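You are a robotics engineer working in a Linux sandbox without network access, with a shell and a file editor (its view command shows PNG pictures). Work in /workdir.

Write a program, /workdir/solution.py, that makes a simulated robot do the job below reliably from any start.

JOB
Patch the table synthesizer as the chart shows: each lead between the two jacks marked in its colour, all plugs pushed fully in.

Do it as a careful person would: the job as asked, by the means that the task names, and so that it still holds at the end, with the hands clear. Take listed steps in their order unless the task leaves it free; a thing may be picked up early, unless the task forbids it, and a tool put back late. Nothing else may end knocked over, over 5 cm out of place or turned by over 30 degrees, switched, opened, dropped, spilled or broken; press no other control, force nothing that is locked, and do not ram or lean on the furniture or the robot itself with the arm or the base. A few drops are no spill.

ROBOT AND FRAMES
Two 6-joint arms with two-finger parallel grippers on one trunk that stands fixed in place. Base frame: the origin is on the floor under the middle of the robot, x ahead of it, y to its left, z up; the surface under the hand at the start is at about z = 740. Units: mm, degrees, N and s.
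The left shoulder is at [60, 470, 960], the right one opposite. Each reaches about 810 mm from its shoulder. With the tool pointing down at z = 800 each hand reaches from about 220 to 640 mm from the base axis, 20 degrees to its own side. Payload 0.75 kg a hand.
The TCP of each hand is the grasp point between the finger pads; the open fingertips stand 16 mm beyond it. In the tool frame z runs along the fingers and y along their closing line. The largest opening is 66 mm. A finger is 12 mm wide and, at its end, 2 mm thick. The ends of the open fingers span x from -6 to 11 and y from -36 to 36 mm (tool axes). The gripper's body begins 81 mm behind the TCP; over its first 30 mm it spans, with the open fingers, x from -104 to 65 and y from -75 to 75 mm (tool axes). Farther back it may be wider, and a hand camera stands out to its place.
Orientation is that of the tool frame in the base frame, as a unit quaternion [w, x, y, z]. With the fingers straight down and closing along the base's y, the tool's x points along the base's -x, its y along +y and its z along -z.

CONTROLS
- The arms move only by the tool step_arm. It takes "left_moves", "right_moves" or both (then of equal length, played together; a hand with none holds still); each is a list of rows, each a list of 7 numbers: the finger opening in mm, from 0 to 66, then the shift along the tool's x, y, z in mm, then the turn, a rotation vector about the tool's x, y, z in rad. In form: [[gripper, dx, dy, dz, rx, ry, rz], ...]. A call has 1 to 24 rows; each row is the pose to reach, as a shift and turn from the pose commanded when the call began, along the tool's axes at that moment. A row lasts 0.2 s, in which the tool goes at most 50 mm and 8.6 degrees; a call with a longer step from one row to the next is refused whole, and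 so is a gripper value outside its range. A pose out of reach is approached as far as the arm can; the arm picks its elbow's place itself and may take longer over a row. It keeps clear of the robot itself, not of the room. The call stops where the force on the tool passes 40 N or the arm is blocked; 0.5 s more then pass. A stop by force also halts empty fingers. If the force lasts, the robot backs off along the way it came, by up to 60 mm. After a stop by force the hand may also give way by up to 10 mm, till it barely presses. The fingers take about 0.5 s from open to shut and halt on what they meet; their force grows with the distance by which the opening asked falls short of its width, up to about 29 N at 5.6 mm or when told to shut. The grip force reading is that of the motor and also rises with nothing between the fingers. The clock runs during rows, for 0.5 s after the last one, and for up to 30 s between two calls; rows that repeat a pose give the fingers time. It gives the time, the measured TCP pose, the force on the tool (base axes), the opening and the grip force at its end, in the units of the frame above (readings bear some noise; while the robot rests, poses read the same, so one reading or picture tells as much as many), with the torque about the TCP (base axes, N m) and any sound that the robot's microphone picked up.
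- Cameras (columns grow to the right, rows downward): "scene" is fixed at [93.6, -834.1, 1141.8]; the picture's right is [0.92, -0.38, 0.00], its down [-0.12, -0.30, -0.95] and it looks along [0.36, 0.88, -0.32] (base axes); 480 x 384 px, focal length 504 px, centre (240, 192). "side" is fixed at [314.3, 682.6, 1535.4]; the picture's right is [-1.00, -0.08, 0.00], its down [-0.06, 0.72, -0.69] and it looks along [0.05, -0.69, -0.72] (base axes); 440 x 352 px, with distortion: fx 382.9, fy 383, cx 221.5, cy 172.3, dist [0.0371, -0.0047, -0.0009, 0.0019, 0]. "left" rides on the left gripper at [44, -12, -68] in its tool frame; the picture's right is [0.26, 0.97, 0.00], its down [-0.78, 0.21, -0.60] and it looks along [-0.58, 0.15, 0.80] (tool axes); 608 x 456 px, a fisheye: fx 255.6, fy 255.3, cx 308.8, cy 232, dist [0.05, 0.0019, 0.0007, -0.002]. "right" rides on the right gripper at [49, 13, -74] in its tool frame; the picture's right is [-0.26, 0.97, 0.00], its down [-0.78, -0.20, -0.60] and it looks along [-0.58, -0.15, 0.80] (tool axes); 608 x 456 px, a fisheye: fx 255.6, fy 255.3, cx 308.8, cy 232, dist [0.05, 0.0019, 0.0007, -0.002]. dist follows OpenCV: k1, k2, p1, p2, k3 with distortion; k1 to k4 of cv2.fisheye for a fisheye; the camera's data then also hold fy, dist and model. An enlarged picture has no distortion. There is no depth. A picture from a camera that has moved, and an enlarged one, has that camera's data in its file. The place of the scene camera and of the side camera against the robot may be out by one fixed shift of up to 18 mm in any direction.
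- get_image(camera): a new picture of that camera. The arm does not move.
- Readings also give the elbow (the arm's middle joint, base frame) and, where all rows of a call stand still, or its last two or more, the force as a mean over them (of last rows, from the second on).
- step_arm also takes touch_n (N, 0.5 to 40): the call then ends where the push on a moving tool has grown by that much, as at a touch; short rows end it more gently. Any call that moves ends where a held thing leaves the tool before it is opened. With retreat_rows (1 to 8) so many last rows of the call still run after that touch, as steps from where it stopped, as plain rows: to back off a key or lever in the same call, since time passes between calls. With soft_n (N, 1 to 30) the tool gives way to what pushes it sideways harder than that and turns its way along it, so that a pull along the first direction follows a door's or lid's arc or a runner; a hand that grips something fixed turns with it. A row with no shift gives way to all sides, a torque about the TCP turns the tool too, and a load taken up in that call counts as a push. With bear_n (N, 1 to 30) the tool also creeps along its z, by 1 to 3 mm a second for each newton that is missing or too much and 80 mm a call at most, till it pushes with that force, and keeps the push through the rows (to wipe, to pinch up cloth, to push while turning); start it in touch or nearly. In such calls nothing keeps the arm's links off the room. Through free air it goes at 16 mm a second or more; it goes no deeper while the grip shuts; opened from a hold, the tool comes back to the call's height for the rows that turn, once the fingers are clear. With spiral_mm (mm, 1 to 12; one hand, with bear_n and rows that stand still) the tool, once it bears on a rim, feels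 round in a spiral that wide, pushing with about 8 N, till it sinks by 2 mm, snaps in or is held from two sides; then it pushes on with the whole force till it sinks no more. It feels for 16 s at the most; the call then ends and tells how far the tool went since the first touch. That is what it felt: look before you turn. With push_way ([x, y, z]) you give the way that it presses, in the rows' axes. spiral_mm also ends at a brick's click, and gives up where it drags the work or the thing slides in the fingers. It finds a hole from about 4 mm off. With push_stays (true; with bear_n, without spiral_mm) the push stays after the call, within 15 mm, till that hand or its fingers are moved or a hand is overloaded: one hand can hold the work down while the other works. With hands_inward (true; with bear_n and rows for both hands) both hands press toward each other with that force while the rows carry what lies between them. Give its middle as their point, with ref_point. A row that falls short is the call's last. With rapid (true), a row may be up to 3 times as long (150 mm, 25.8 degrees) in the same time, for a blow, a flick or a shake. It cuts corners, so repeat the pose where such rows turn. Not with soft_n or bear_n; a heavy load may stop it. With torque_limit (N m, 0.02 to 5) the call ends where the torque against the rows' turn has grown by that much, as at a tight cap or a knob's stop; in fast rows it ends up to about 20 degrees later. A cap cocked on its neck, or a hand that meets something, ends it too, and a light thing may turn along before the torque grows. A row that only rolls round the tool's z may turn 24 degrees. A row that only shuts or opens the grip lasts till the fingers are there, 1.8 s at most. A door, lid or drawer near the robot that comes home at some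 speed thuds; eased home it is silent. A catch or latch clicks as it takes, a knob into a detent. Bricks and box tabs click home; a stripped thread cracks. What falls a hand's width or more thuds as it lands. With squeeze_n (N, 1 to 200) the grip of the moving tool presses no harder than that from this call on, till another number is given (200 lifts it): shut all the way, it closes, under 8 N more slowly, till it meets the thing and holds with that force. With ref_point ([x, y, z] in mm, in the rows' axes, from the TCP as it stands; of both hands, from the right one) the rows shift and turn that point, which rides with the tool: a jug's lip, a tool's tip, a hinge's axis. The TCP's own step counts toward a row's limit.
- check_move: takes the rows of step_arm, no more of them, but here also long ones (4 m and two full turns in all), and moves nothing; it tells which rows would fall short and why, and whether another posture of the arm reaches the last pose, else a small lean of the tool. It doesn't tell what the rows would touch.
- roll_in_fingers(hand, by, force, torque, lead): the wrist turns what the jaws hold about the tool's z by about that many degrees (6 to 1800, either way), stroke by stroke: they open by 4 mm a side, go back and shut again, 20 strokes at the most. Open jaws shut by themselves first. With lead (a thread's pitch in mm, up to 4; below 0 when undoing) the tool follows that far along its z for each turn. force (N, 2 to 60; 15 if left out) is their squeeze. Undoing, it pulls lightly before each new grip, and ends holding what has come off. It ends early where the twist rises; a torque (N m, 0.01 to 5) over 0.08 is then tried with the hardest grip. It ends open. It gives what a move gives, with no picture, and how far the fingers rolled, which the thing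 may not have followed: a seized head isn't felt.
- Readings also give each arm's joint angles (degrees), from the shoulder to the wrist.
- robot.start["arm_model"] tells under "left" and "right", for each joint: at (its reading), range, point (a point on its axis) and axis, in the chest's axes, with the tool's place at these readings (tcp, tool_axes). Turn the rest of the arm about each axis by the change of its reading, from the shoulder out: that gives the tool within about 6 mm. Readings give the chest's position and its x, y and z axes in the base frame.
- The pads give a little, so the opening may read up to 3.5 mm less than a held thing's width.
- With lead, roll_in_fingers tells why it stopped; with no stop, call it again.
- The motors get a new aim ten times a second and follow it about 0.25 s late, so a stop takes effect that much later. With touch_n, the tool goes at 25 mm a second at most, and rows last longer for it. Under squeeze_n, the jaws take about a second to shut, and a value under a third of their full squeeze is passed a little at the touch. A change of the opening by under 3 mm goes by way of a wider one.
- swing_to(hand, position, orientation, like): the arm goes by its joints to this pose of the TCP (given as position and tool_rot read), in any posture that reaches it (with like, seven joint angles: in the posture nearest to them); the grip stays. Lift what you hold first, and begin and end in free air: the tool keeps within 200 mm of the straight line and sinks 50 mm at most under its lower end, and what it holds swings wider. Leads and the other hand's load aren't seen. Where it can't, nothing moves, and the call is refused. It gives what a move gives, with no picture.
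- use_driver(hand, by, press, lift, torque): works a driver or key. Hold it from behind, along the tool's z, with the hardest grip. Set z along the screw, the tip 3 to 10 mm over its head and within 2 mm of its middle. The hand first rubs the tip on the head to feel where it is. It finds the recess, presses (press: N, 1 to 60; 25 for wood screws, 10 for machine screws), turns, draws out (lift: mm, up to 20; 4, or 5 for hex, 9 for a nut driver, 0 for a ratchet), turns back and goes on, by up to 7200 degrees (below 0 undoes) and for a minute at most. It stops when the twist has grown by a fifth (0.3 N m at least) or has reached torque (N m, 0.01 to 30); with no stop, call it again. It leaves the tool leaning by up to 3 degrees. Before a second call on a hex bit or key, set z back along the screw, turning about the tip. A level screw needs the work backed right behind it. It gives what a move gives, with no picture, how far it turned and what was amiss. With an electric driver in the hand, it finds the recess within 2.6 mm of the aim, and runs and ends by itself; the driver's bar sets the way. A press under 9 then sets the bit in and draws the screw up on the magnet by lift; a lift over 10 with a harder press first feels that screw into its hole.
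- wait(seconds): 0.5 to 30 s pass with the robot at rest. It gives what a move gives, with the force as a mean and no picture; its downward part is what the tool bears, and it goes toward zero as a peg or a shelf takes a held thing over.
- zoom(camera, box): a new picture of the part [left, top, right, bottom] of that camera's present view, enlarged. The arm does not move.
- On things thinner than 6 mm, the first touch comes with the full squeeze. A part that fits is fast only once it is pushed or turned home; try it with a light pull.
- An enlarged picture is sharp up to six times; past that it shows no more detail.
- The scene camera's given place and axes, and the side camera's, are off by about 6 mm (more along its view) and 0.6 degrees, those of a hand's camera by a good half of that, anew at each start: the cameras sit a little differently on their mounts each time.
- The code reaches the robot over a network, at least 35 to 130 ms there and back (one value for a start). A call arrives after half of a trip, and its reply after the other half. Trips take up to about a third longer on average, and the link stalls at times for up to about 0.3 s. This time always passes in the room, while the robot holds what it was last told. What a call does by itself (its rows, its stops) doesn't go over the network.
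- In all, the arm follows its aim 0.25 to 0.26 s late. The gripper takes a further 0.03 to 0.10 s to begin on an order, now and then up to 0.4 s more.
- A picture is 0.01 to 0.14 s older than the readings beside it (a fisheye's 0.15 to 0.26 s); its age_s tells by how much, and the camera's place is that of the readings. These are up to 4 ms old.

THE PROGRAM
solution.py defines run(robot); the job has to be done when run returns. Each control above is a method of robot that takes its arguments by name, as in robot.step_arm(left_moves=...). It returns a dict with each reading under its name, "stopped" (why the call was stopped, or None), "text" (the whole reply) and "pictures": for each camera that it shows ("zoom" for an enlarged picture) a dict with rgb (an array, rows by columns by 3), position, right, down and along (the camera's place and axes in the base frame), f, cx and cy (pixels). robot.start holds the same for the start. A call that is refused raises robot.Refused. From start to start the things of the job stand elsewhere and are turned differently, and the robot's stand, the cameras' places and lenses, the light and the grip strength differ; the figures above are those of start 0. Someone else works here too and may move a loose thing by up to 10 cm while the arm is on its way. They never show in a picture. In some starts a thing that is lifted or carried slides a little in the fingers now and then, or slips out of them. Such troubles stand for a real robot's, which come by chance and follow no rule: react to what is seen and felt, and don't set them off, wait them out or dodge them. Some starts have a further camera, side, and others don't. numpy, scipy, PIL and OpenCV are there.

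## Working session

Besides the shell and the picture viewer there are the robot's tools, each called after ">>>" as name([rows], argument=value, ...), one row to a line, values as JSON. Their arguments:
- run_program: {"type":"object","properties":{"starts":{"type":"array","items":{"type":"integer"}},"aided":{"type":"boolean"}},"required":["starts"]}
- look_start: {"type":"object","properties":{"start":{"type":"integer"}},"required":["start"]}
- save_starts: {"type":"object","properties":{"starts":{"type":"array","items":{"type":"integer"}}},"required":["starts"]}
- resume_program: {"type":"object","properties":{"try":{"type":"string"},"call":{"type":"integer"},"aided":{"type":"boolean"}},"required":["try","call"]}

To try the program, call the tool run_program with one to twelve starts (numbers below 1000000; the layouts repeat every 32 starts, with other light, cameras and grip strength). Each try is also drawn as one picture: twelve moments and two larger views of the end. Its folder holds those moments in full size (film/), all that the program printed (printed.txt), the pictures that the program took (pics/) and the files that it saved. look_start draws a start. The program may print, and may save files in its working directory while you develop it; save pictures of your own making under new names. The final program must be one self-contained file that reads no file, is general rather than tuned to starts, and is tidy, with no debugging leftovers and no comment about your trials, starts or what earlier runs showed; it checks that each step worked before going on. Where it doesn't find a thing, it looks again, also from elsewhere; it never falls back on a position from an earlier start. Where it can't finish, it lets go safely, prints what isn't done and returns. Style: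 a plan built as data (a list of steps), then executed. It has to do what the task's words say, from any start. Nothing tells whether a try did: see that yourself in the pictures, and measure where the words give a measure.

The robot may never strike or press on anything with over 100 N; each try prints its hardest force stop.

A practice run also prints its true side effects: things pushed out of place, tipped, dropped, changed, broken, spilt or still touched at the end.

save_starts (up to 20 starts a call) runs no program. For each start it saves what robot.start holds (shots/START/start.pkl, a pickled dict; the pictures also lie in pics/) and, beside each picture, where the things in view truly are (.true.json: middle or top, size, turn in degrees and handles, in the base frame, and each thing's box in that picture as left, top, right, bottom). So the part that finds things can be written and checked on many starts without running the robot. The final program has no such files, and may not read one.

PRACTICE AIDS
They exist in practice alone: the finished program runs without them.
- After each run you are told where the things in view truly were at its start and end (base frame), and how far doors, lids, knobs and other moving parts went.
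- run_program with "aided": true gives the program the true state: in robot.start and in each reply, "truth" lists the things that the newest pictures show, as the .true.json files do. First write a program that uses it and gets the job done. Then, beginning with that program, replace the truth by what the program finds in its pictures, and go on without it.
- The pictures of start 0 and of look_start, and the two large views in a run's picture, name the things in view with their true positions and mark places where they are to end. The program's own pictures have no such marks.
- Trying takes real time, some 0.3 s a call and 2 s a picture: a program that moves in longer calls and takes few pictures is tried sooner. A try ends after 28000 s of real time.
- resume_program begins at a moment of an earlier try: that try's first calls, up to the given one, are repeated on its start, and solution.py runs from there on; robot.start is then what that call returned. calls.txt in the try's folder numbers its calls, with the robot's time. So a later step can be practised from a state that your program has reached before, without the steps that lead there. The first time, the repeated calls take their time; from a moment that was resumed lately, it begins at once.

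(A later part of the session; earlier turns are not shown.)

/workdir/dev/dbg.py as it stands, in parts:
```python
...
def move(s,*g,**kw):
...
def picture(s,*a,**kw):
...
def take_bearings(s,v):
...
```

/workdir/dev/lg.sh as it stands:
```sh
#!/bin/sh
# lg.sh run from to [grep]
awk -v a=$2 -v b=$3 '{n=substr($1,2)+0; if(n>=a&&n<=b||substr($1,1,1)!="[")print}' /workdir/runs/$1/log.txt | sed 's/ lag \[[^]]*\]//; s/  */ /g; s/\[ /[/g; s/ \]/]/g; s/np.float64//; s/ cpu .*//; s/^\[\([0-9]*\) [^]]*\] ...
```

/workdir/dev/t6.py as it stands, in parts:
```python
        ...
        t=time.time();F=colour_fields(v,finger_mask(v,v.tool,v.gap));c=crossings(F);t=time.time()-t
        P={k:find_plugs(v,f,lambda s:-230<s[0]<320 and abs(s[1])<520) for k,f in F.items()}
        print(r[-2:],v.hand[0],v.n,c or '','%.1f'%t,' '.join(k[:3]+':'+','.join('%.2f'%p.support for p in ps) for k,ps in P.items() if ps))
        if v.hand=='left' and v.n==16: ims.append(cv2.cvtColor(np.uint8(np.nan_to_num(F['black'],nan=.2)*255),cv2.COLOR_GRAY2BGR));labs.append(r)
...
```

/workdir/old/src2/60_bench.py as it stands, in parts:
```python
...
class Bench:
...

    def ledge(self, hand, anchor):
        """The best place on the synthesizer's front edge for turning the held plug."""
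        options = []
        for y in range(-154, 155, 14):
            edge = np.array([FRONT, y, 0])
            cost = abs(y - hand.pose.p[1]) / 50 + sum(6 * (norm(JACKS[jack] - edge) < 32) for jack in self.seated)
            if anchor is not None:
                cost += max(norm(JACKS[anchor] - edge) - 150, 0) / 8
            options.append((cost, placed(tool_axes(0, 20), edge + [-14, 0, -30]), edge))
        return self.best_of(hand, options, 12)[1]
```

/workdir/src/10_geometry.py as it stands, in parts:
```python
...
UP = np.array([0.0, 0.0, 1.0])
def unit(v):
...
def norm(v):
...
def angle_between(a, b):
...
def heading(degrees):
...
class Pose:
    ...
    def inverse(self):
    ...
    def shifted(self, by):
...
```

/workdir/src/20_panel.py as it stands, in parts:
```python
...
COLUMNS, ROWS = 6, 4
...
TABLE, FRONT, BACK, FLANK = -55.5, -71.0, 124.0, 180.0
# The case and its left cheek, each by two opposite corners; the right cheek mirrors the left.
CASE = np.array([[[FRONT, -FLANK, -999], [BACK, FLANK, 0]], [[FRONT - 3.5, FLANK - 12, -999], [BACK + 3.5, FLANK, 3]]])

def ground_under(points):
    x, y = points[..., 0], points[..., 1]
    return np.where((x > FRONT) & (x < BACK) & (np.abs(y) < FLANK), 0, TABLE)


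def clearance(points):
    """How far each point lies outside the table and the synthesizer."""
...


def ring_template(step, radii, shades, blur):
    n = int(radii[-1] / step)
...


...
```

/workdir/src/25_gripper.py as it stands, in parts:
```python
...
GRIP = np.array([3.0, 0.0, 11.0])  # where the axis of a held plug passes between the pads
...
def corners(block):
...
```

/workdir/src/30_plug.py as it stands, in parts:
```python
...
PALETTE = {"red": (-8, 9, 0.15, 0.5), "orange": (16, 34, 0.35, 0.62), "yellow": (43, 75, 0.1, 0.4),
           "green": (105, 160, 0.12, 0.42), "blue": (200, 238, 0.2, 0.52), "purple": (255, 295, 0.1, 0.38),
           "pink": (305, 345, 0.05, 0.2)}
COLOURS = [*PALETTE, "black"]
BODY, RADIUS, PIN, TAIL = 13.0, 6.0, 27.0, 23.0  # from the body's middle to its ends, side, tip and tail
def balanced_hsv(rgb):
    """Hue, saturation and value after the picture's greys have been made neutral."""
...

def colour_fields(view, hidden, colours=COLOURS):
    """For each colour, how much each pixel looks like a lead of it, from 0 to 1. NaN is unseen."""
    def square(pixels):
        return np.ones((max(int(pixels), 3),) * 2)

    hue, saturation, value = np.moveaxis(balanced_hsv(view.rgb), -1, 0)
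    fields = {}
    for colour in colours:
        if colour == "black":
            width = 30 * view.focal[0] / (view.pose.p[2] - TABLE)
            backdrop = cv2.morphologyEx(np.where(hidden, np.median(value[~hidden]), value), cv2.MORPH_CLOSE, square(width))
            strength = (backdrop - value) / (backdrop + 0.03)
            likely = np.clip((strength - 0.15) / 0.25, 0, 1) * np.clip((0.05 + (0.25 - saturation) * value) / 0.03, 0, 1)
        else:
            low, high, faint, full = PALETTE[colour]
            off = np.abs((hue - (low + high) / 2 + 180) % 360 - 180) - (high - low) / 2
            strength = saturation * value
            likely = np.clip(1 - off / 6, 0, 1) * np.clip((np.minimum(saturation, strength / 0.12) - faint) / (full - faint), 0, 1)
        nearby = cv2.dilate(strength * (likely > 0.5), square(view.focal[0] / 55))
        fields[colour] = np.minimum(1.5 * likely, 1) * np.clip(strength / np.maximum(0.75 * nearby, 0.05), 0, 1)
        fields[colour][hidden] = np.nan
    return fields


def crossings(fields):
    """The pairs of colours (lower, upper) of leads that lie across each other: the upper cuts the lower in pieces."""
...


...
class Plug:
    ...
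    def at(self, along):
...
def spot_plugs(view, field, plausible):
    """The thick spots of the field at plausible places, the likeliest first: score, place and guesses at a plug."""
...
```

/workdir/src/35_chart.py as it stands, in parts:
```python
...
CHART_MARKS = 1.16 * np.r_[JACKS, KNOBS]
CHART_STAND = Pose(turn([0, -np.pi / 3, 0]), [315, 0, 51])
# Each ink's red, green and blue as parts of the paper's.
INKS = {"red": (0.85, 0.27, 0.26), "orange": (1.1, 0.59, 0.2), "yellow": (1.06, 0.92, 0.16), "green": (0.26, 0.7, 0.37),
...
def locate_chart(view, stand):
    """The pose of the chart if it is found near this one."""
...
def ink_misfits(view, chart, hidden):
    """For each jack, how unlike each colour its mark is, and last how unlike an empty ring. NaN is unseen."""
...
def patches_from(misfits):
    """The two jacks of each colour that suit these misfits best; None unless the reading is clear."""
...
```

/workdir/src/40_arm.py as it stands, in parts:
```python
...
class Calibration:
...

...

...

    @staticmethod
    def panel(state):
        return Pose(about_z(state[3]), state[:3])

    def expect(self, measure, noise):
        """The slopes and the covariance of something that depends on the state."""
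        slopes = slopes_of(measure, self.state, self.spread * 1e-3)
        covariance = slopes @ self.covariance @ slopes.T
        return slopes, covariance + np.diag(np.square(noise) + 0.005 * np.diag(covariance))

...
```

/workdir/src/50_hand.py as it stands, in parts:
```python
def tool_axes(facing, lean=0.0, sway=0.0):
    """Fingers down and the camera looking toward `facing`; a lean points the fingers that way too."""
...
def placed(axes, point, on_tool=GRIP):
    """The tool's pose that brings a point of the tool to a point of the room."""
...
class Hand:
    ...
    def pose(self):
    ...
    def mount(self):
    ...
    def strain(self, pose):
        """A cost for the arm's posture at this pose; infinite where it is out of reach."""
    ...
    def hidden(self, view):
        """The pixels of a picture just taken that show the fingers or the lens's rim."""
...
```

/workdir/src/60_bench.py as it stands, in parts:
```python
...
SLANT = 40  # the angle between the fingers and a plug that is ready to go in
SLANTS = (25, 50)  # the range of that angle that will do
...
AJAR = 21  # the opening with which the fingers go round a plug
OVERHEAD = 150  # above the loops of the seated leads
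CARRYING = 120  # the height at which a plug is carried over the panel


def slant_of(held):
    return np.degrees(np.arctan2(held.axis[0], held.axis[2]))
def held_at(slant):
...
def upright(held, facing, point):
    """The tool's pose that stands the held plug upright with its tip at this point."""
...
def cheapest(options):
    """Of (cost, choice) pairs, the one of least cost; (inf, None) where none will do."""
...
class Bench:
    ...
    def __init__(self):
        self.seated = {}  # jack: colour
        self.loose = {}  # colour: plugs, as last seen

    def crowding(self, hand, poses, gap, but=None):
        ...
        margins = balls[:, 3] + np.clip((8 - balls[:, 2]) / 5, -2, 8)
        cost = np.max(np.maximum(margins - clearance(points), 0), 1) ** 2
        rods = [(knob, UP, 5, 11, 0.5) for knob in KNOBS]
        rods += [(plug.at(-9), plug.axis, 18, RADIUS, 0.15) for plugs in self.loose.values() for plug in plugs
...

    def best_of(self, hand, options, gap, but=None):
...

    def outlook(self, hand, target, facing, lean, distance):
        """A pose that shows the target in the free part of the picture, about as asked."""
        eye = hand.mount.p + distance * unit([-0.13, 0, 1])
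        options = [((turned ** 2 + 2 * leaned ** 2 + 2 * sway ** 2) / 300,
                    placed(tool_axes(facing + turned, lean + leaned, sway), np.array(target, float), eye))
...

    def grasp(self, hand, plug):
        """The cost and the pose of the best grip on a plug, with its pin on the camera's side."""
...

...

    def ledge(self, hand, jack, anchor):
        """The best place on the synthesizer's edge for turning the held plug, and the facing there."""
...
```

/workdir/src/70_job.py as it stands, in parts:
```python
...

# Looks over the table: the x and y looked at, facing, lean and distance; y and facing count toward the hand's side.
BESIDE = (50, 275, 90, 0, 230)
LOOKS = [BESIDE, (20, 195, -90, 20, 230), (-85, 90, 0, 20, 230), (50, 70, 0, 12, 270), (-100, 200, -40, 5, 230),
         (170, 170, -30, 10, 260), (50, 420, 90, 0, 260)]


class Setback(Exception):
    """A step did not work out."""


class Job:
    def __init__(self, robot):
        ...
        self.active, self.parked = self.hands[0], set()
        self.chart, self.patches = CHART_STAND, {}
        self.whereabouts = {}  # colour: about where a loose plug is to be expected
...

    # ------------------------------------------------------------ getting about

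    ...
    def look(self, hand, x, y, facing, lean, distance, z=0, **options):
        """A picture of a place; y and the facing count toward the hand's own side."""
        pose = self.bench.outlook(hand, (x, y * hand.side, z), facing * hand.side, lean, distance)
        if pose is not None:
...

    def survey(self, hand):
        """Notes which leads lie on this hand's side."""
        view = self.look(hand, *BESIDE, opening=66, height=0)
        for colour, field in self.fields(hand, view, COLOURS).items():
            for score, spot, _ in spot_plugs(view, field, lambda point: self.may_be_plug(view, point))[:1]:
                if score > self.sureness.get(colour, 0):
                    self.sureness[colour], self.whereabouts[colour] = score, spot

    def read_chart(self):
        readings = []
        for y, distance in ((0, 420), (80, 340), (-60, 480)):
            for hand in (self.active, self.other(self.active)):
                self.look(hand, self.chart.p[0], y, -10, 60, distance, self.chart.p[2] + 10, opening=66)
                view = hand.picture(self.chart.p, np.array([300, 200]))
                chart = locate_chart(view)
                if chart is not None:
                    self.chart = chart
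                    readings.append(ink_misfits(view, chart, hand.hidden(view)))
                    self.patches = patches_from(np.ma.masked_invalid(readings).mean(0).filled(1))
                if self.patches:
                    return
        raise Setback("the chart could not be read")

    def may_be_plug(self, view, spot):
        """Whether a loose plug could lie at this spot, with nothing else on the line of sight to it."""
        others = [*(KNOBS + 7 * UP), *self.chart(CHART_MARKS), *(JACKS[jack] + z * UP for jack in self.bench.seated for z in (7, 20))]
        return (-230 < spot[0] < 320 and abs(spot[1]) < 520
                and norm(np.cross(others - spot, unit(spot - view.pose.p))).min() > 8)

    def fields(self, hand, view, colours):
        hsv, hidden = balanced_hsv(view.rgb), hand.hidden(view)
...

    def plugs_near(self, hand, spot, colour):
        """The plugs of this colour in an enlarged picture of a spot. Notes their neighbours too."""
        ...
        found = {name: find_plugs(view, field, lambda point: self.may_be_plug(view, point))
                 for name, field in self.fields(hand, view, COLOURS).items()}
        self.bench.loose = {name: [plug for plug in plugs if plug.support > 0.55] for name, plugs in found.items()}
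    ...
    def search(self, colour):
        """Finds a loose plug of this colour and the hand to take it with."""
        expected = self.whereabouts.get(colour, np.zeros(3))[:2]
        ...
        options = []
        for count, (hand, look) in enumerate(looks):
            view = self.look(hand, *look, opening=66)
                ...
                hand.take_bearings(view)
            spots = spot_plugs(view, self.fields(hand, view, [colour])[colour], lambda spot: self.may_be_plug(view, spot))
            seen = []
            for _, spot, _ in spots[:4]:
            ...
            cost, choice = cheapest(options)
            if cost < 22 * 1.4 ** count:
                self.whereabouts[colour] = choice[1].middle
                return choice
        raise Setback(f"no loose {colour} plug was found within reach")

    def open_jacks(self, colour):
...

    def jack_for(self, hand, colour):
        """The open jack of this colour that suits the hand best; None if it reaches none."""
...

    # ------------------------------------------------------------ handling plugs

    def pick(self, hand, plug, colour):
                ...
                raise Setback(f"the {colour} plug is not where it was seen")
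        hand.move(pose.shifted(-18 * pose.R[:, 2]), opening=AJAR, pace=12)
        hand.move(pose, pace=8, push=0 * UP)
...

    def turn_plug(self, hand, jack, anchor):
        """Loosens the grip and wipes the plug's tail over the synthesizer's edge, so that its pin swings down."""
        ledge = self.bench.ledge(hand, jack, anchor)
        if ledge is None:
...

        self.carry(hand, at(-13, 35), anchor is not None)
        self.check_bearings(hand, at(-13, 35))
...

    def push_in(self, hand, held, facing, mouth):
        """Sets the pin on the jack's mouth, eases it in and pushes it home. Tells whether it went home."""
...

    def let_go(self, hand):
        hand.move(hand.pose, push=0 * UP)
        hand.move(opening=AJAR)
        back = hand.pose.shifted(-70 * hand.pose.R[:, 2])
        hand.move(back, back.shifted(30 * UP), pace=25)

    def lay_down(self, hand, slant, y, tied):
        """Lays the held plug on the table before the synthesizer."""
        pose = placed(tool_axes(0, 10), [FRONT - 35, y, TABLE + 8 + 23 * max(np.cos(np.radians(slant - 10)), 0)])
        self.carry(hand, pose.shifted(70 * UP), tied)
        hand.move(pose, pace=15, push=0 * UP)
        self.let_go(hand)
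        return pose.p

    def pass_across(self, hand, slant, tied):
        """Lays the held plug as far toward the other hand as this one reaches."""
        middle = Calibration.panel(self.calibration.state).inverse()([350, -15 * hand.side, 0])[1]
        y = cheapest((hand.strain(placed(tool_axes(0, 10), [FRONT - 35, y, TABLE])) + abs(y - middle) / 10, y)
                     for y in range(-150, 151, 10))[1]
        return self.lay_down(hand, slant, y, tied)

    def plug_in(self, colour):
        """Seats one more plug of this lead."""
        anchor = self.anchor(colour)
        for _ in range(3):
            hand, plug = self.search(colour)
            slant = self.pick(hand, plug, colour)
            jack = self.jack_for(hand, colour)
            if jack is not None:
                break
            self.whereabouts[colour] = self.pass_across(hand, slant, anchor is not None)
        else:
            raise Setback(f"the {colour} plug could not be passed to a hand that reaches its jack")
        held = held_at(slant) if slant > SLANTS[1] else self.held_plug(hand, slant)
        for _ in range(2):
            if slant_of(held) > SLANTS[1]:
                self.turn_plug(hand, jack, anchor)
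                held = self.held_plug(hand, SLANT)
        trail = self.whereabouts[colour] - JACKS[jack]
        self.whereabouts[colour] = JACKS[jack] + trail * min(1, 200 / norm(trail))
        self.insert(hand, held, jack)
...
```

View /workdir/view/a.png

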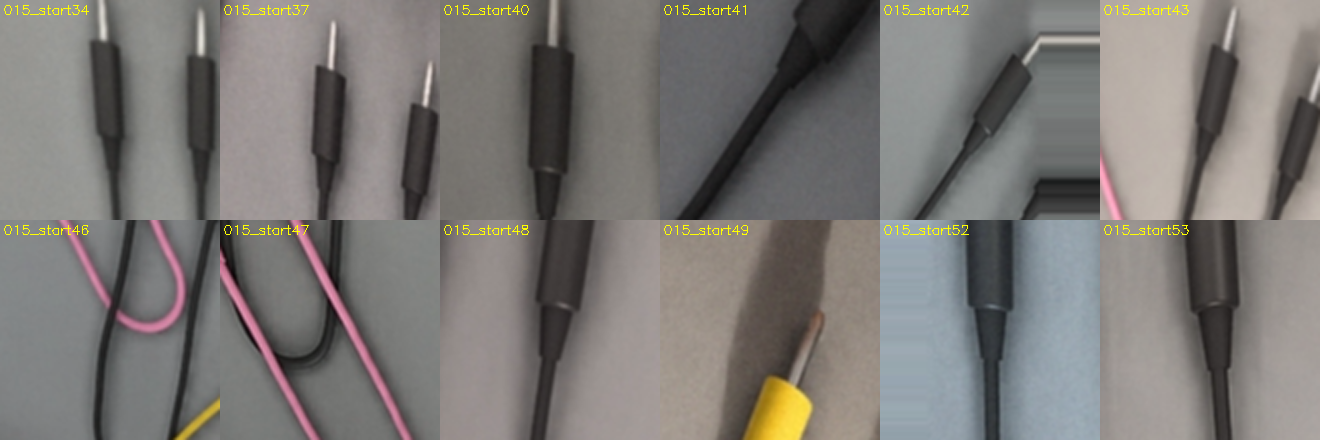

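```bash
cd /workdir && python3 - <<'E'
s=open('src/30_plug.py').read()
a=s.index('def colour_fields');b=s.index('def crossings')
s=s[:a]+'''def colour_fields(view, hidden, colours=COLOURS):
    """For each colour, how much each pixel looks like a lead of it, from 0 to 1. NaN is unseen."""
    def square(pixels):
        return np.ones((int(pixels) // 2 * 2 + 3,) * 2)

    hue, saturation, value = np.moveaxis(balanced_hsv(view.rgb), -1, 0)
    chroma, scale, fields = saturation * value, view.focal[0] / (view.pose.p[2] - TABLE), {}
    for colour in colours:
        if colour == "black":
            backdrop = np.where(hidden | (chroma > 0.2), np.median(value[~hidden]), value)
            backdrop = cv2.morphologyEx(backdrop, cv2.MORPH_OPEN, square(4 * scale))
            backdrop = cv2.morphologyEx(backdrop, cv2.MORPH_CLOSE, square(32 * scale))
            field = np.clip((0.62 - value / (backdrop + 1e-3)) / 0.17, 0, 1) * np.clip((0.05 + 0.25 * value - chroma) / 0.03, 0, 1)
        else:
            low, high, faint, full = PALETTE[colour]
            off = np.abs((hue - (low + high) / 2 + 180) % 360 - 180) - (high - low) / 2
            field = np.clip(1 - off / 6, 0, 1) * np.clip((np.minimum(saturation, chroma / 0.12) - faint) / (full - faint), 0, 1)
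            strongest = cv2.dilate(chroma * (field > 0.5), square(view.focal[0] / 60))
            field = np.minimum(1.5 * field, 1) * np.clip(chroma / np.maximum(0.75 * strongest, 0.05), 0, 1)
        fields[colour] = np.where(hidden, np.float32("nan"), field)
    return fields


'''+s[b:]
open('src/30_plug.py','w').write(s)
E
cd dev; sed -i 's/^        P={k:find_plugs(v,f,lambda s:-230<s\[0\]<320 and abs(s\[1\])<520) for k,f in F.items()}/        P={k:spot_plugs(v,f,lambda s:-230<s[0]<320 and abs(s[1])<520)[:3] for k,f in F.items()}/; s/%p.support for/%p[0] for/' t6.py; python3 t6.py
```

```text
34 l 15  0.1 yel:1.00,1.00,0.99 blu:1.00,1.00,0.99 bla:0.99,0.97,0.77
34 l 16  0.1 ora:0.42 yel:0.98,0.96,0.86 pin:0.51,0.48,0.47 bla:0.99,0.98,0.95
34 r 31 {('red', 'orange')} 0.1 red:1.00,0.99,0.93 ora:1.00,1.00,0.98 gre:1.00,0.96,0.92
34 r 32 {('red', 'orange')} 0.1 ora:0.99,0.99,0.99 pur:0.98,0.96,0.96
37 l 15  0.1 yel:1.00,0.95,0.91 blu:1.00,1.00,1.00 bla:0.98,0.84
37 l 16  0.1 ora:0.48 yel:0.96,0.91 blu:0.79 pur:0.84 pin:0.86,0.51,0.50 bla:0.99,0.96,0.91
37 r 31 {('red', 'green')} 0.1 red:1.00,0.92,0.92 gre:1.00,0.99,0.96 bla:0.80
37 r 32 {('black', 'purple')} 0.1 red:0.93,0.89 ora:0.45,0.44,0.42 pur:0.92,0.91,0.88
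40 l 15 {('black', 'yellow'), ('black', 'blue')} 0.1 yel:1.00,0.96,0.96 blu:0.99,0.98,0.97 bla:0.98,0.96,0.90
40 l 16 {('black', 'yellow')} 0.1 yel:0.68,0.54 pin:0.98,0.53,0.48 bla:0.97,0.88,0.86
40 r 31 {('black', 'green')} 0.1 red:0.98,0.98,0.97 ora:0.99,0.98,0.93 gre:0.97,0.97,0.94
40 r 32 {('black', 'orange')} 0.1 ora:0.94,0.83,0.39 pur:1.00,0.99,0.97
41 l 15  0.1 yel:0.97,0.97,0.95 blu:0.98,0.97,0.94 bla:0.89,0.87,0.87
41 l 16 {('black', 'pink'), ('yellow', 'blue'), ('orange', 'black')} 0.1 ora:0.49 yel:0.99,0.88 pin:0.99,0.94,0.91 bla:0.87,0.84,0.82
41 r 31 {('black', 'green'), ('red', 'orange')} 0.1 red:0.98,0.95,0.90 ora:1.00,0.99,0.99 gre:0.99,0.95,0.94 bla:0.48
41 r 32 {('orange', 'black')} 0.1 ora:0.99,0.46,0.45 pur:1.00,1.00,0.99
42 l 15 {('black', 'blue')} 0.1 yel:1.00,1.00,0.92 blu:0.96,0.93,0.91 bla:0.90,0.68,0.62
42 l 16  0.1 ora:0.59,0.55,0.53 pin:0.96,0.91,0.51 bla:0.58,0.53
42 r 31 {('red', 'green'), ('black', 'green')} 0.1 red:0.95,0.93,0.89 ora:1.00,0.99,0.99 gre:0.46 pur:0.92,0.84
42 r 32  0.1 pur:0.97,0.96,0.91
43 l 15 {('blue', 'yellow')} 0.1 yel:0.99,0.98,0.89 blu:0.98,0.93,0.91 bla:0.92,0.86
43 l 16 {('orange', 'red')} 0.1 ora:0.60 pin:0.96,0.95,0.90 bla:0.99,0.92,0.91
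43 r 31 {('black', 'green')} 0.1 red:1.00,1.00,0.99 ora:0.93,0.93,0.92 gre:0.86 pur:1.00,1.00,0.96
43 r 32  0.1 gre:0.78 pur:1.00,0.97,0.97 bla:0.59
46 l 15  0.1 yel:1.00,1.00,0.98 blu:0.99,0.99,0.99 bla:0.99,0.95,0.81
46 l 16 {('black', 'yellow'), ('pink', 'black')} 0.1 red:0.86 yel:0.99,0.99,0.87 pur:0.73 pin:0.94,0.93,0.91 bla:0.93,0.88,0.51
46 r 31  0.1 red:1.00,1.00,0.95 ora:0.99,0.92 gre:1.00,0.96,0.95 bla:0.76
46 r 32  0.1 red:1.00,0.91 ora:0.99,0.97,0.92 pur:0.98,0.92,0.87
47 l 15 {('black', 'blue')} 0.1 yel:1.00,1.00,0.99 blu:1.00,1.00,0.98
47 l 16 {('black', 'pink')} 0.1 pin:0.96,0.92,0.91 bla:0.69,0.56,0.55
47 r 31  0.1 red:1.00,0.96,0.93 gre:0.99,0.96,0.95 bla:0.76
47 r 32  0.1 red:0.98,0.95 ora:0.99,0.98,0.96 pur:0.92,0.92,0.52
48 l 15 {('black', 'blue')} 0.1 yel:0.98,0.94,0.88 blu:0.97,0.96,0.87 bla:0.89,0.88,0.85
48 l 16  0.1 pin:0.46,0.46,0.45 bla:0.94,0.91,0.88
48 r 31  0.1 red:1.00,0.91,0.64 gre:0.98,0.98,0.93 bla:0.74,0.38
48 r 32 {('purple', 'orange'), ('orange', 'red'), ('black', 'purple')} 0.1 red:0.98,0.89,0.65 ora:1.00,1.00,0.97 pur:0.98,0.92,0.88 bla:0.39
49 l 15 {('black', 'yellow'), ('black', 'blue')} 0.1 yel:1.00,0.94,0.94 blu:0.97,0.97,0.95 bla:0.95,0.94,0.67
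49 l 16  0.1 pin:0.99,0.96,0.90 bla:0.98,0.97,0.94
49 r 31 {('black', 'green')} 0.1 red:1.00,0.98,0.96 ora:1.00,0.97,0.97 gre:1.00,1.00,0.97
49 r 32  0.1 ora:1.00,1.00 gre:0.77 pur:1.00,0.98,0.83 bla:0.67
52 l 15  0.1 yel:0.98,0.98,0.96 blu:1.00,0.99,0.94 bla:0.94,0.94,0.87
52 l 16  0.1 pin:0.93,0.88,0.87 bla:1.00,0.98,0.95
52 r 31 {('black', 'green')} 0.1 red:1.00,0.99,0.98 ora:1.00,1.00,1.00 gre:0.98,0.97,0.90
52 r 32  0.1 ora:1.00,0.99,0.98 pur:0.99,0.98,0.93
53 l 15  0.1 yel:1.00,0.99,0.98 blu:1.00,0.98,0.91 bla:0.87,0.86,0.52
53 l 16 {('black', 'pink')} 0.1 ora:0.56 pin:0.40,0.40,0.40 bla:0.90,0.86,0.52
53 r 31  0.1 red:1.00,1.00,0.99 ora:1.00,1.00,1.00 gre:0.98,0.97,0.94 bla:0.78
53 r 32  0.1 ora:1.00,1.00,1.00 pur:0.96,0.95,0.93
```

View /workdir/view/a.png

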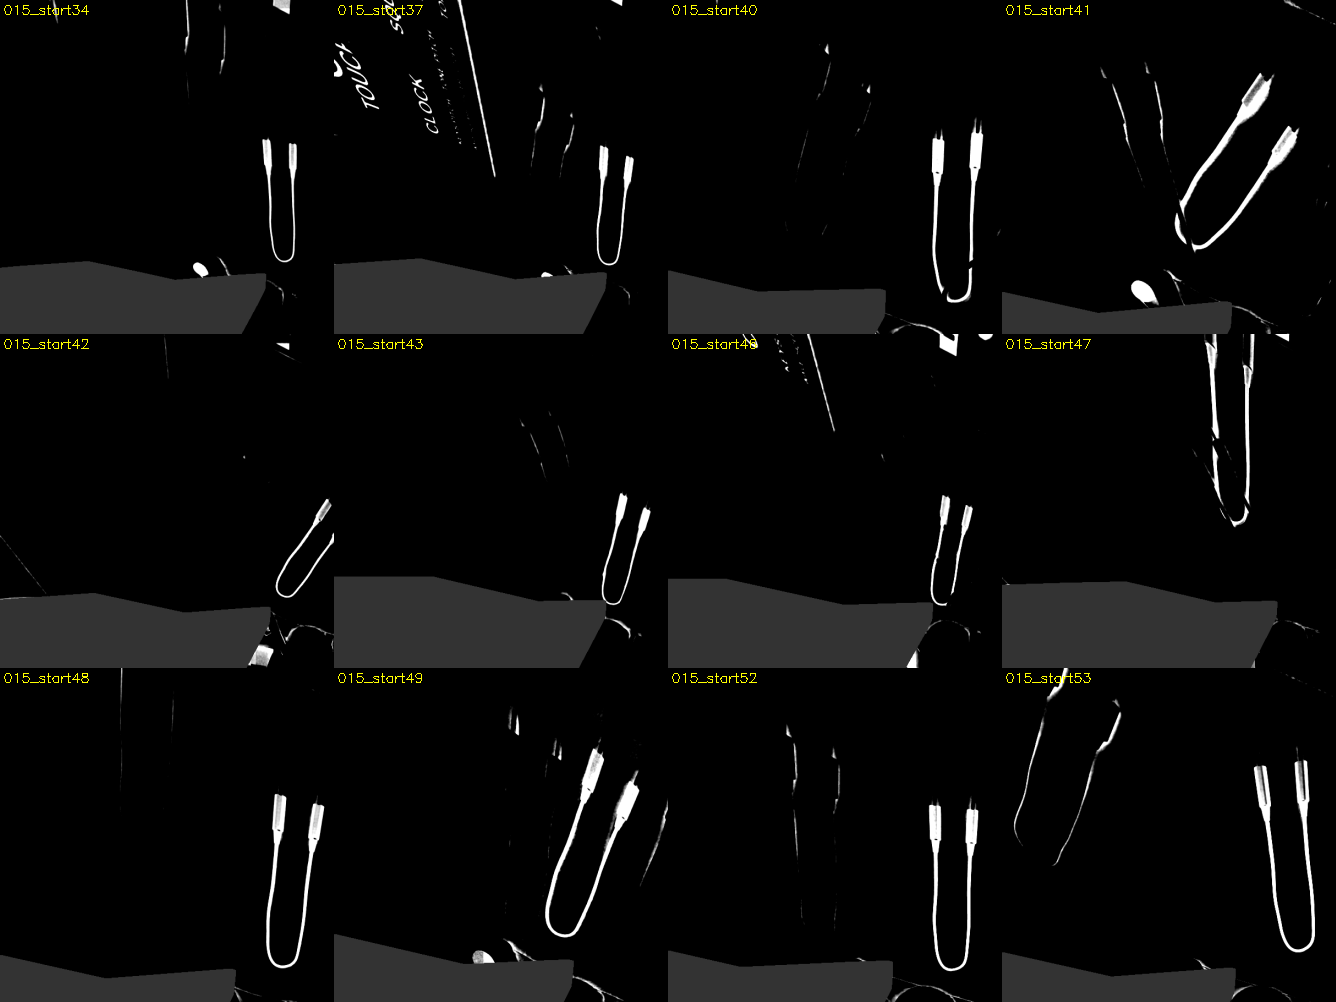

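```bash
cd /workdir/dev; for r in 14 2 29 19; do echo $r; W=150 sh lg.sh 014_start$r 0 9999 '<< search|>> insert|>> pass' | sed 's/<< search //; s/>> insert \[\(.\), Plug.*th\([0-9]*\).*), /     ins \1 th\2 /' | tr '\n' ' ' | sed 's/ \([0-9]* \[[a-z]*\] ->\)/\n\1/g'; echo; done
```

```text
14
34 [red] -> [r, Plug([57. -236.6 -47.8] [-0.25 0.96 -0.13] th-118 s0.99)] 47      ins r th39 8]
62 [red] -> [r, Plug([-35.6 -194.8 -9.6] [-0.26 -0.29 -0.92] th-164 s0.72)] 69      ins r th44 0]
87 [yellow] -> [l, Plug([55.1 286.3 -48.4] [-0.01 -1. 0.09] th-10 s0.93)] 101      ins l th39 1]
123 [yellow] -> [l, Plug([50.9 187.6 -28.5] [0.03 -0.05 -1.] th178 s0.77)] 130      ins l th44 12]
148 [pink] -> [l, Plug([220.7 225.9 -48.3] [0.65 -0.75 -0.09] th98 s0.97)] 163      ins l th37 3]
183 [pink] -> [l, Plug([-17.6 197.5 -36.2] [-0.65 -0.32 -0.69] th-137 s0.82)] 191      ins l th43 5]
210 [green] -> [r, Plug([-27.1 -263.2 -47.4] [-0.23 0.96 -0.16] th-125 s0.97)] 223      ins r th41 9] 
2
39 [red] -> [r, Plug([-28. -266.6 -48.] [-0.25 0.96 -0.12] th-116 s0.98)] 52      ins r th40 8]
68 [red] -> [r, Plug([12.1 -192.1 -33.5] [-0.28 -0.54 -0.79] th-160 s0.87)] 78 >> pass_across [r, 43.8, True]
87 [red] -> [l, Plug([-106.8 18.9 -35.7] [-0.58 0.4 -0.71] th-140 s0.99)] 94      ins l th42 0]
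110 [yellow] -> [l, Plug([63.6 295.2 -49.5] [-0.01 -1. 0.] th-58 s0.94)] 124      ins l th37 1]
141 [yellow] -> [l, Plug([23.7 224.9 -42.8] [-0.8 0.42 -0.44] th-119 s0.98)] 155      ins l th39 12]
173 [pink] -> [l, Plug([197.2 173.2 -48.9] [-0.1 -0.99 -0.05] th-117 s0.90)] 188      ins l th39 3]
205 [pink] -> [l, Plug([152.6 177.3 -47.4] [0.93 -0.32 -0.17] th100 s0.79)]
233 [pink] -> [l, Plug([153.3 175.4 -48.] [0.9 -0.42 -0.12] th98 s0.76)] 249      ins l th20 5] 
29
34 [red] -> [r, Plug([-35.8 -278.3 -49.] [0.21 0.98 0.04] th80 s0.98)] 48      ins r th41 8]
63 [red] -> [r, Plug([14.4 -190.8 -32.4] [-0.16 -0.52 -0.84] th-169 s0.84)] 72      ins r th45 0]
88 [yellow] -> [l, Plug([-4.7 288.8 -49.3] [-0.07 -1. 0.02] th-75 s0.96)] 102      ins l th37 1]
118 [yellow] -> [l, Plug([31.1 189.6 -36.4] [-0.71 0.16 -0.68] th-134 s0.94)]
132 [yellow] -> [l, Plug([0.8 204.6 -37.9] [-0.73 0.28 -0.62] th-131 s0.85)] 138 >> pass_across [l, 43.5, True]
153 [yellow] -> [r, Plug([-80.7 136.8 -29.5] [-0.26 -0.15 -0.95] th-164 s0.78)] 161      ins r th48 12]
179 [pink] -> [l, Plug([209.5 235.4 -48.9] [-0.23 -0.97 -0.05] th-102 s0.89)] 194      ins l th38 3]
210 [pink] -> [l, Plug([154.4 176.4 -47.] [0.94 -0.28 -0.21] th102 s0.89)]
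235 [pink] -> [l, Plug([153.7 166.2 -38.5] [0.62 -0.5 -0.6] th134 s0.62)]
258 [green] -> [r, Plug([-152.8 -208.2 -47.7] [0.56 0.82 -0.14] th104 s0.99)] 273      ins r th44 9] 
19
34 [red] -> [r, Plug([-34.6 -231.4 -48.5] [0.28 0.96 -0.08] th106 s0.99)] 49      ins r th41 8]
65 [red] -> [r, Plug([17.4 -191.9 -31.7] [-0.15 -0.48 -0.86] th-170 s0.84)] 72      ins r th42 0]
90 [yellow] -> [l, Plug([18.5 262.3 -49.2] [-0.18 -0.98 -0.02] th-98 s0.95)] 104      ins l th38 1]
120 [yellow] -> [l, Plug([5.7 189. -41.8] [-0.87 0.13 -0.48] th-119 s0.77)] 134      ins l th32 12]
151 [pink] -> [l, Plug([183.8 243.2 -49.4] [-0.12 -0.99 0.01] th-85 s0.96)] 166      ins l th35 3]
182 [pink] -> [l, Plug([145.6 183.5 -49.1] [0.97 -0.23 0.03] th88 s0.72)] 196      ins l th38 5]
214 [green] -> [r, Plug([-91.2 -269.2 -47.3] [0.45 0.87 -0.18] th112 s0.97)] 228      ins r th39 9]
247 [green] -> [r, Plug([-83.7 -81.8 -31.1] [-0.46 -0.04 -0.89] th-153 s0.81)] 254      ins r th48 6] 
```

```bash
cd /workdir && python3 - <<'E'
def sub(f,a,b,n=1):
    s=open(f).read();assert s.count(a)>=1,(f,a);open(f,'w').write(s.replace(a,b) if n==0 else s.replace(a,b,n))
def between(f,a,b,new):
    s=open(f).read();i=s.index(a);j=s.index(b,i) if b else len(s);open(f,'w').write(s[:i]+new+s[j:])
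open('dev/ed.py','w').write('''def sub(f,a,b,n=1):
    f='/workdir/src/'+f;s=open(f).read();assert s.count(a)>=1,(f,a);open(f,'w').write(s.replace(a,b) if n==0 else s.replace(a,b,n))
def between(f,a,b,new):
    f='/workdir/src/'+f;s=open(f).read();i=s.index(a);j=s.index(b,i) if b else len(s);open(f,'w').write(s[:i]+new+s[j:])
''')
between('src/20_panel.py','def clearance','def ring_template','''def outside(points, box):
    """How far each point lies outside a box given by two opposite corners."""
    beyond = np.maximum(box[0] - points, points - box[1])
    return norm(np.maximum(beyond, 0)) + np.minimum(beyond.max(-1), 0)


''')
between('src/20_panel.py','# The case and its left','\n\ndef ground_under','''# The case and its two cheeks, each by two opposite corners.
CASE = np.array([[[FRONT, -FLANK, -999], [BACK, FLANK, 0]]]
                + [[[FRONT - 3.5, y, -999], [BACK + 3.5, y + 12, 3]] for y in (-FLANK, FLANK - 12)])
''')
sub('src/35_chart.py',"# Each ink's","CHART_BOX = np.array([[-125, -220, -120], [170, 220, 4]])\n# Each ink's")
sub('src/30_plug.py','''0, 1)
        else:
            low''','''0, 1)
            field = cv2.morphologyEx(cv2.morphologyEx(field, cv2.MORPH_OPEN, square(scale)), cv2.MORPH_CLOSE, square(4 * scale))
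        else:
            low''')
f='src/60_bench.py'
sub(f,"        self.seated = {}","        self.chart = CHART_STAND\n        self.seated = {}")
sub(f,"        cost = np.max(np.maximum(margins - clearance(points), 0), 1) ** 2\n","""        clearance = np.min([points[..., 2] - TABLE, outside(self.chart.inverse()(points), CHART_BOX),
                            *(outside(points, box) for box in CASE)], 0)
        cost = np.max(np.maximum(margins - clearance, 0), 1) ** 2
""")
between(f,'    def outlook','    def grasp','''    @staticmethod
    def roughly(hand, point, facing, lean, on_tool=GRIP):
        """An easy pose that brings a point of the tool to this point, turned about as asked; None if there is none."""
        options = [((turned ** 2 + 2 * leaned ** 2 + 2 * sway ** 2) / 300,
                    placed(tool_axes(facing + turned, lean + leaned, sway), np.array(point, float), on_tool))
                   for turned in (-50, -20, 0, 20, 50) for leaned in (-24, -12, 0, 12, 24, 40) for sway in (-24, -12, 0, 12, 24)]
        return cheapest((cost + hand.strain(pose), pose) for cost, pose in options)[1]

''')
between(f,'    def ledge',None,'''    def ledge(self, hand, anchor):
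        """The best place on the synthesizer's edge for turning the held plug, and the facing there."""
        places = [([FRONT, y, 0], 0) for y in range(-126, 127, 14)]
        places += [([x, FLANK * hand.side, CASE[1, 1, 2]], -90 * hand.side) for x in range(-48, 113, 16)]
        options = []
        for edge, facing in places:
            cost = norm(hand.pose.p - edge) / 30
            cost += sum(3 * (norm(JACKS[jack] - edge - 25 * heading(facing)) < 20) for jack in self.seated)
            if anchor is not None:
                cost += max(norm(JACKS[anchor] - edge) - 180, 0) / 8
            pose = placed(tool_axes(facing, 20), edge - 14 * heading(facing) - 25 * UP)
            options.append((cost, pose, (np.array(edge), facing)))
        return self.best_of(hand, options, 12)[1]

    def resting_place(self, hand, anchor):
        """A pose in which the hand can lay the held plug on the table."""
        places = [(0, [x, (FLANK + 60) * hand.side, TABLE + 25]) for x in (0, 50)]
        places += [(15, [FRONT - 35, y, TABLE + 25]) for y in range(-150, 151, 50)]
        options = []
        for cost, place in places:
            if anchor is not None:
                cost += abs(norm(JACKS[anchor] - place) - 170) / 8
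            pose = placed(tool_axes(0, 10), place)
            options.append((cost, pose, pose))
        return self.best_of(hand, options, AJAR)[1]

''')
sub(f,"CARRYING = 120  # the height at which a plug is carried over the panel\n","CARRYING = 120  # the height at which a plug is carried over the panel\nHANGING = 270  # the height at which a lead hangs free of the table\nSPAN = 225  # how far from a cheek a plug can sit while the other one stays on the table\n")

f='src/70_job.py'
between(f,'# Looks over','class Setback','''# Looks over the table: the x and y looked at, facing, lean and distance; y and facing count toward the hand's side.
LOOKS = [(50, 275, 90, 0, 230), (20, 195, -90, 20, 230), (-85, 90, 0, 20, 230), (50, 70, 0, 12, 270),
         (-100, 200, -40, 5, 230), (170, 170, -30, 10, 280), (50, 420, 90, 0, 260)]


''')
between(f,"        self.chart, self.patches = CHART","    # ------------------------------------------------------------ getting",'''        self.patches = {}  # colour: its two jacks
        self.whereabouts = {}  # colour: about where a loose plug is to be expected
        self.sureness = {}  # colour: how much that spot looked like a plug
        self.crossings = set()

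''')
sub(f,"pose = self.bench.outlook(hand, (x, y * hand.side, z), facing * hand.side, lean, distance)","eye = hand.mount.p + distance * unit([-0.13, 0, 1])\n        pose = self.bench.roughly(hand, (x, y * hand.side, z), facing * hand.side, lean, eye)")
between(f,'    def survey','    def may_be_plug','''    def survey(self, hand):
        """Notes which leads lie on this hand's side, and which lie on top of others."""
        self.look(hand, 50, 320, 90, 0, 330, TABLE, opening=66, height=0)
        for x in (-45, 145):
            view = hand.picture(np.array([x, 300 * hand.side, TABLE]), 230)
            fields = colour_fields(view, hand.hidden(view))
            self.crossings |= crossings(fields)
            for colour, field in fields.items():
                for score, spot, _ in spot_plugs(view, field, lambda point: self.may_be_plug(view, point))[:1]:
                    if score > self.sureness.get(colour, 0):
                        self.sureness[colour], self.whereabouts[colour] = score, spot

    def read_chart(self):
        readings = []
        for hand in (self.active, self.other(self.active)):
            for aside, distance in ((0, 430), (20, 390), (-70, 480)):
                x, y, z = self.bench.chart.p
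                self.look(hand, x, y * hand.side + aside, -10, 60, distance, z + 10, opening=66)
                view = hand.picture(self.bench.chart.p, np.array([300, 200]))
                chart = locate_chart(view, self.bench.chart)
                if chart is not None:
                    self.bench.chart = chart
                    readings.append(ink_misfits(view, chart, hand.hidden(view)))
                    self.patches = patches_from(np.ma.masked_invalid(readings).mean(0).filled(1))
                if self.patches:
                    return
        raise Setback("the chart could not be read")

''')
sub(f,"*self.chart(CHART_MARKS)","*self.bench.chart(CHART_MARKS)")
between(f,'    def fields','    def plugs_near','')
sub(f,"self.fields(hand, view, COLOURS).items()}","colour_fields(view, hand.hidden(view)).items()}")
sub(f,"""            spots = spot_plugs(view, self.fields(hand, view, [colour])[colour], lambda spot: self.may_be_plug(view, spot))
""","""            field = colour_fields(view, hand.hidden(view), [colour])[colour]
            spots = spot_plugs(view, field, lambda point: self.may_be_plug(view, point))
""")
sub(f,"in enumerate(looks):","in enumerate(looks if self.anchor(colour) is None else looks[:4]):")
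sub(f,'''            if cost < 22 * 1.4 ** count:
                self.whereabouts[colour] = choice[1].middle
                return choice
        raise Setback(f"no loose {colour} plug was found within reach")
''','''            if cost < 22 + 7 * count:
                self.whereabouts[colour] = choice[1].middle
                return choice
        return None
''')
sub(f,'"""Finds a loose plug of this colour and the hand to take it with."""','"""A hand and a loose plug of this colour that it can take; None if no look shows one."""')
between(f,'    def jack_for','    # ------------------------------------------------------------ handling','''    def effort(self, hand, jack):
        return self.bench.facing(hand, held_at(SLANT), jack)[0]

    def jack_for(self, hand, colour):
        """The open jack of this colour that suits the hand best; None if the other hand had better do it."""
        jacks = self.open_jacks(colour)
        rival = min(self.effort(self.other(hand), jack) for jack in jacks)
        if len(jacks) == 2:
            jacks = [jack for jack in jacks if FLANK - JACKS[jack, 1] * hand.side < SPAN or rival > 25]
        options = [(self.effort(hand, jack), jack) for jack in jacks]
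        return cheapest((cost - hand.side * JACKS[jack, 1] / 10, jack) for cost, jack in options if cost < rival + 25)[1]

''')
between(f,"        hand.move(pose.shifted(-18 * pose.R[:, 2]), opening=AJAR","    def turn_plug",'''        self.close_on(hand, pose)
        self.bench.loose.clear()
        hand.move(hand.pose.shifted(25 * UP - 10 * pose.R[:, 2]), pace=20)
        self.check_grip(hand)
        return angle_between(pose.R[:, 2], plug.axis)

    def close_on(self, hand, pose):
        hand.move(pose.shifted(-18 * pose.R[:, 2]), opening=AJAR, pace=12)
        hand.move(pose, pace=8, push=0 * UP)
        if norm(hand.pose(GRIP) - pose(GRIP)) > 1.5:
            hand.move(pose, pace=8, push=np.clip(pose(GRIP) - hand.pose(GRIP), -2, 2))
        hand.move(opening=0)

    def pull_out(self, hand, jack, proud=0.0):
        """Draws out the plug that stands in this jack, so many mm short of home. Gives how it lies in the fingers."""
        facing = self.bench.facing(hand, held_at(SLANT), jack)[1]
        if facing is None:
            raise Setback("the jack is out of reach")
        pose = upright(held_at(SLANT), facing, JACKS[jack] + (BODY - PIN + proud) * UP)
        standoff = pose.shifted(-35 * pose.R[:, 2])
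        self.use(hand)
        self.travel(hand, pose.shifted(-100 * pose.R[:, 2]), standoff, opening=AJAR)
        self.check_bearings(hand, standoff)
        self.close_on(hand, pose)
        self.check_grip(hand)
        hand.move(hand.pose.shifted(40 * UP), pace=6, push=0 * UP)
        self.bench.seated.pop(jack, None)
        return self.held_plug(hand, SLANT)

    def check_grip(self, hand):
        if not 9 < hand.gap < 12.8:
            raise Setback(f"the fingers stand {hand.gap} mm apart, which is not a plug")

    def carry(self, hand, pose):
        """Takes the held plug to a pose beside the synthesizer."""
        over_panel = ground_under(np.linspace(hand.pose.p, pose.p, 12)).max() == 0
        self.travel(hand, pose, height=CARRYING if over_panel else 50, pace=30)

    def hang_out(self, hand, x, y):
        """Lifts the lead by the held plug till it hangs free, and lands its other plug at this place."""
        here = hand.pose(GRIP)
        places = [(*here[:2], HANGING), (x, y, HANGING), (x, y, CARRYING + 10)]
        if here[1] * hand.side < FLANK - 100:
            places[:1] = [(*here[:2], CARRYING), (FRONT - 40, here[1], HANGING), (FRONT - 40, y, HANGING)]
        poses = [self.bench.roughly(hand, place, -20 * hand.side, SLANT) for place in places]
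        for pose in poses:
            if pose is not None and not hand.move(pose, pace=30):
                raise Setback("the lead could not be lifted")
            DEBUG_WATCH(self)
        return np.array([x, y, TABLE])

''')
sub(f,"def turn_plug(self, hand, jack, anchor)","def turn_plug(self, hand, anchor)")
sub(f,"self.bench.ledge(hand, jack, anchor)","self.bench.ledge(hand, anchor)")
sub(f,"self.carry(hand, at(-13, 35), anchor is not None)","self.carry(hand, at(-13, 35))")
between(f,'    def push_in','    def let_go','''    def ease_in(self, hand, held, facing, mouth):
        """Sets the pin on a jack's mouth and presses lightly. Tells whether it sank in."""
        hand.move(upright(held, facing, mouth + 3 * UP), pace=3)
        tip = np.zeros(3)
        for force in (2, 3, 4, 5, 7):
            push = np.r_[-np.clip(1.5 * tip[:2], -2.5, 2.5), -force]
            hand.move(upright(held, facing, mouth + (min(tip[2], 0) - 1) * UP), pace=3, push=push)
            tip = hand.pose(held.at(PIN)) - mouth
            if tip[2] < -2.5:
                return True
        return False

    def enter(self, hand, held, jack):
        """Brings the pin into this jack. Gives the pose of the hand in which the plug would be home."""
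        facing = self.bench.facing(hand, held, jack)[1]
        if facing is None:
            raise Setback("the jack is out of reach")
        above = upright(held, facing, JACKS[jack] + 45 * UP)
        self.travel(hand, above, height=CARRYING, pace=30)
        self.check_bearings(hand, above)
        for offset in [0, 0] + [heading(angle) for angle in (0, 120, 240)]:
            hand.move(upright(held, facing, JACKS[jack] + 8 * UP), pace=15, rest=1)
            hand.take_bearings(hand.picture())
            held = self.held_plug(hand, slant_of(held))
            if not SLANTS[0] - 5 < slant_of(held) < SLANTS[1] + 4:
                raise Setback("the plug has turned in the fingers")
            if self.ease_in(hand, held, facing, JACKS[jack] + offset):
                return upright(held, facing, JACKS[jack] + offset + (BODY - PIN) * UP)
            hand.move(hand.pose.shifted(22 * UP), pace=15, push=0 * UP)
        raise Setback("the pin would not enter its jack")

    def seat(self, hand, held, jack):
        """Pushes the held plug into this jack till it snaps home."""
        for _ in range(3):
            home = self.enter(hand, held, jack)
            for force in (10, 16, 22):
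                hand.move(home, pace=3, push=-force * UP)
                if "snap" in hand.reply["text"]:
                    return
            hand.move(hand.pose.shifted(40 * UP), pace=8, push=0 * UP)
        raise Setback("the plug would not snap home")

''')
between(f,'    def let_go',None,'''    def let_go(self, hand):
        hand.move(hand.pose, push=0 * UP)
        hand.move(opening=AJAR)
        back = hand.pose.shifted(-90 * hand.pose.R[:, 2])
        hand.move(back, back.shifted(30 * UP), pace=25)

    def hand_over(self, hand, held, colour):
        """Stands the plug loosely in a free jack, from which the other hand takes it."""
        taker, anchor = self.other(hand), self.anchor(colour)
        near = JACKS[self.open_jacks(colour)].mean(0) if anchor is not None else [FRONT, 60 * hand.side, 0]
        jack = cheapest((self.effort(hand, jack) + self.effort(taker, jack) + norm(JACKS[jack] - near) / 30, jack)
                        for jack in range(len(JACKS)) if jack not in self.bench.seated)[1]
        if jack is None:
            raise Setback("no free jack is within reach of both hands")
        if anchor is None:
            self.whereabouts[colour] = self.hang_out(hand, FRONT - 30, JACKS[jack, 1] + 100 * hand.side)
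        home = self.enter(hand, held, jack)
        hand.move(home.shifted(4 * UP), pace=3, push=-UP)
        proud = np.clip(hand.pose(GRIP)[2] - home(GRIP)[2], 0, 5)
        self.let_go(hand)
        self.bench.seated[jack] = colour
        return taker, self.pull_out(taker, jack, proud)

    def take(self, colour):
        """Takes a plug of this lead, ready to go in. Gives the hand and how the plug lies in it."""
        anchor, found = self.anchor(colour), self.search(colour)
        if found is None and anchor is None:
            raise Setback("no loose plug was found within reach")
        if found is None:
            hand = min(self.hands, key=lambda hand: self.effort(hand, anchor) - hand.side * JACKS[anchor, 1] / 5)
            return hand, self.pull_out(hand, anchor)
        hand, plug = found
        slant = self.pick(hand, plug, colour)
        held = held_at(slant) if slant > SLANTS[1] else self.held_plug(hand, slant)
        for _ in range(2):
            if slant_of(held) > SLANTS[1]:
                self.turn_plug(hand, anchor)
                held = self.held_plug(hand, SLANT)
        return hand, held

    def plug_in(self, colour):
        """Seats a plug of this lead."""
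        hand, held = self.take(colour)
        if self.jack_for(hand, colour) is None:
            hand, held = self.hand_over(hand, held, colour)
        jack = self.jack_for(hand, colour)
        if jack is None:
            raise Setback("its jack is out of reach")
        if self.anchor(colour) is None:
            self.whereabouts[colour] = self.hang_out(hand, np.clip(JACKS[jack, 0], 0, 50), (FLANK + 60) * hand.side)
        self.seat(hand, held, jack)
        self.bench.seated[jack] = colour
        self.let_go(hand)

    def recover(self, colour=None):
        """Frees the working hand of whatever it holds."""
        hand = self.active
        if hand.opening == 0 and 9 < hand.gap < 12.8:
            hand.move(hand.pose.shifted(60 * UP), squeeze_n=200, pace=15)
            pose = self.bench.resting_place(hand, self.anchor(colour))
            if pose is not None:
                self.carry(hand, pose.shifted(70 * UP))
                hand.move(pose, pace=15, push=0 * UP)
        if hand.opening == 0:
            self.let_go(hand)

    def order(self):
        """The colours, with leads that lie on top before those below and far jacks before those in front of them."""
        def cost(colour):
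            jacks, others = self.patches[colour], [other for other in left if other != colour]
            behind = sum(jack - 1 in self.patches[other] for jack in jacks if jack % ROWS for other in others)
            return 100 * sum((colour, other) in self.crossings for other in others) + 10 * behind + np.mod(jacks, ROWS).sum()

        left, ordered = list(self.patches), []
        while left:
            ordered.append(min(left, key=cost))
            left.remove(ordered[-1])
        return ordered


''')
E
grep -n "def facing" -A6 src/60_bench.py
```

```text
100:    def facing(self, hand, held, jack):
101-        """The cost and the facing with which the hand best seats the held plug in this jack."""
102-        bottom = JACKS[jack] - (PIN - BODY) * UP
103-        return self.best_of(hand, [(((facing + 15 * hand.side) / 50) ** 2, upright(held, facing, bottom), facing)
104-                                   for facing in range(-120, 121, 6)], AJAR - 3)
105-
106-    def ledge(self, hand, anchor):
```

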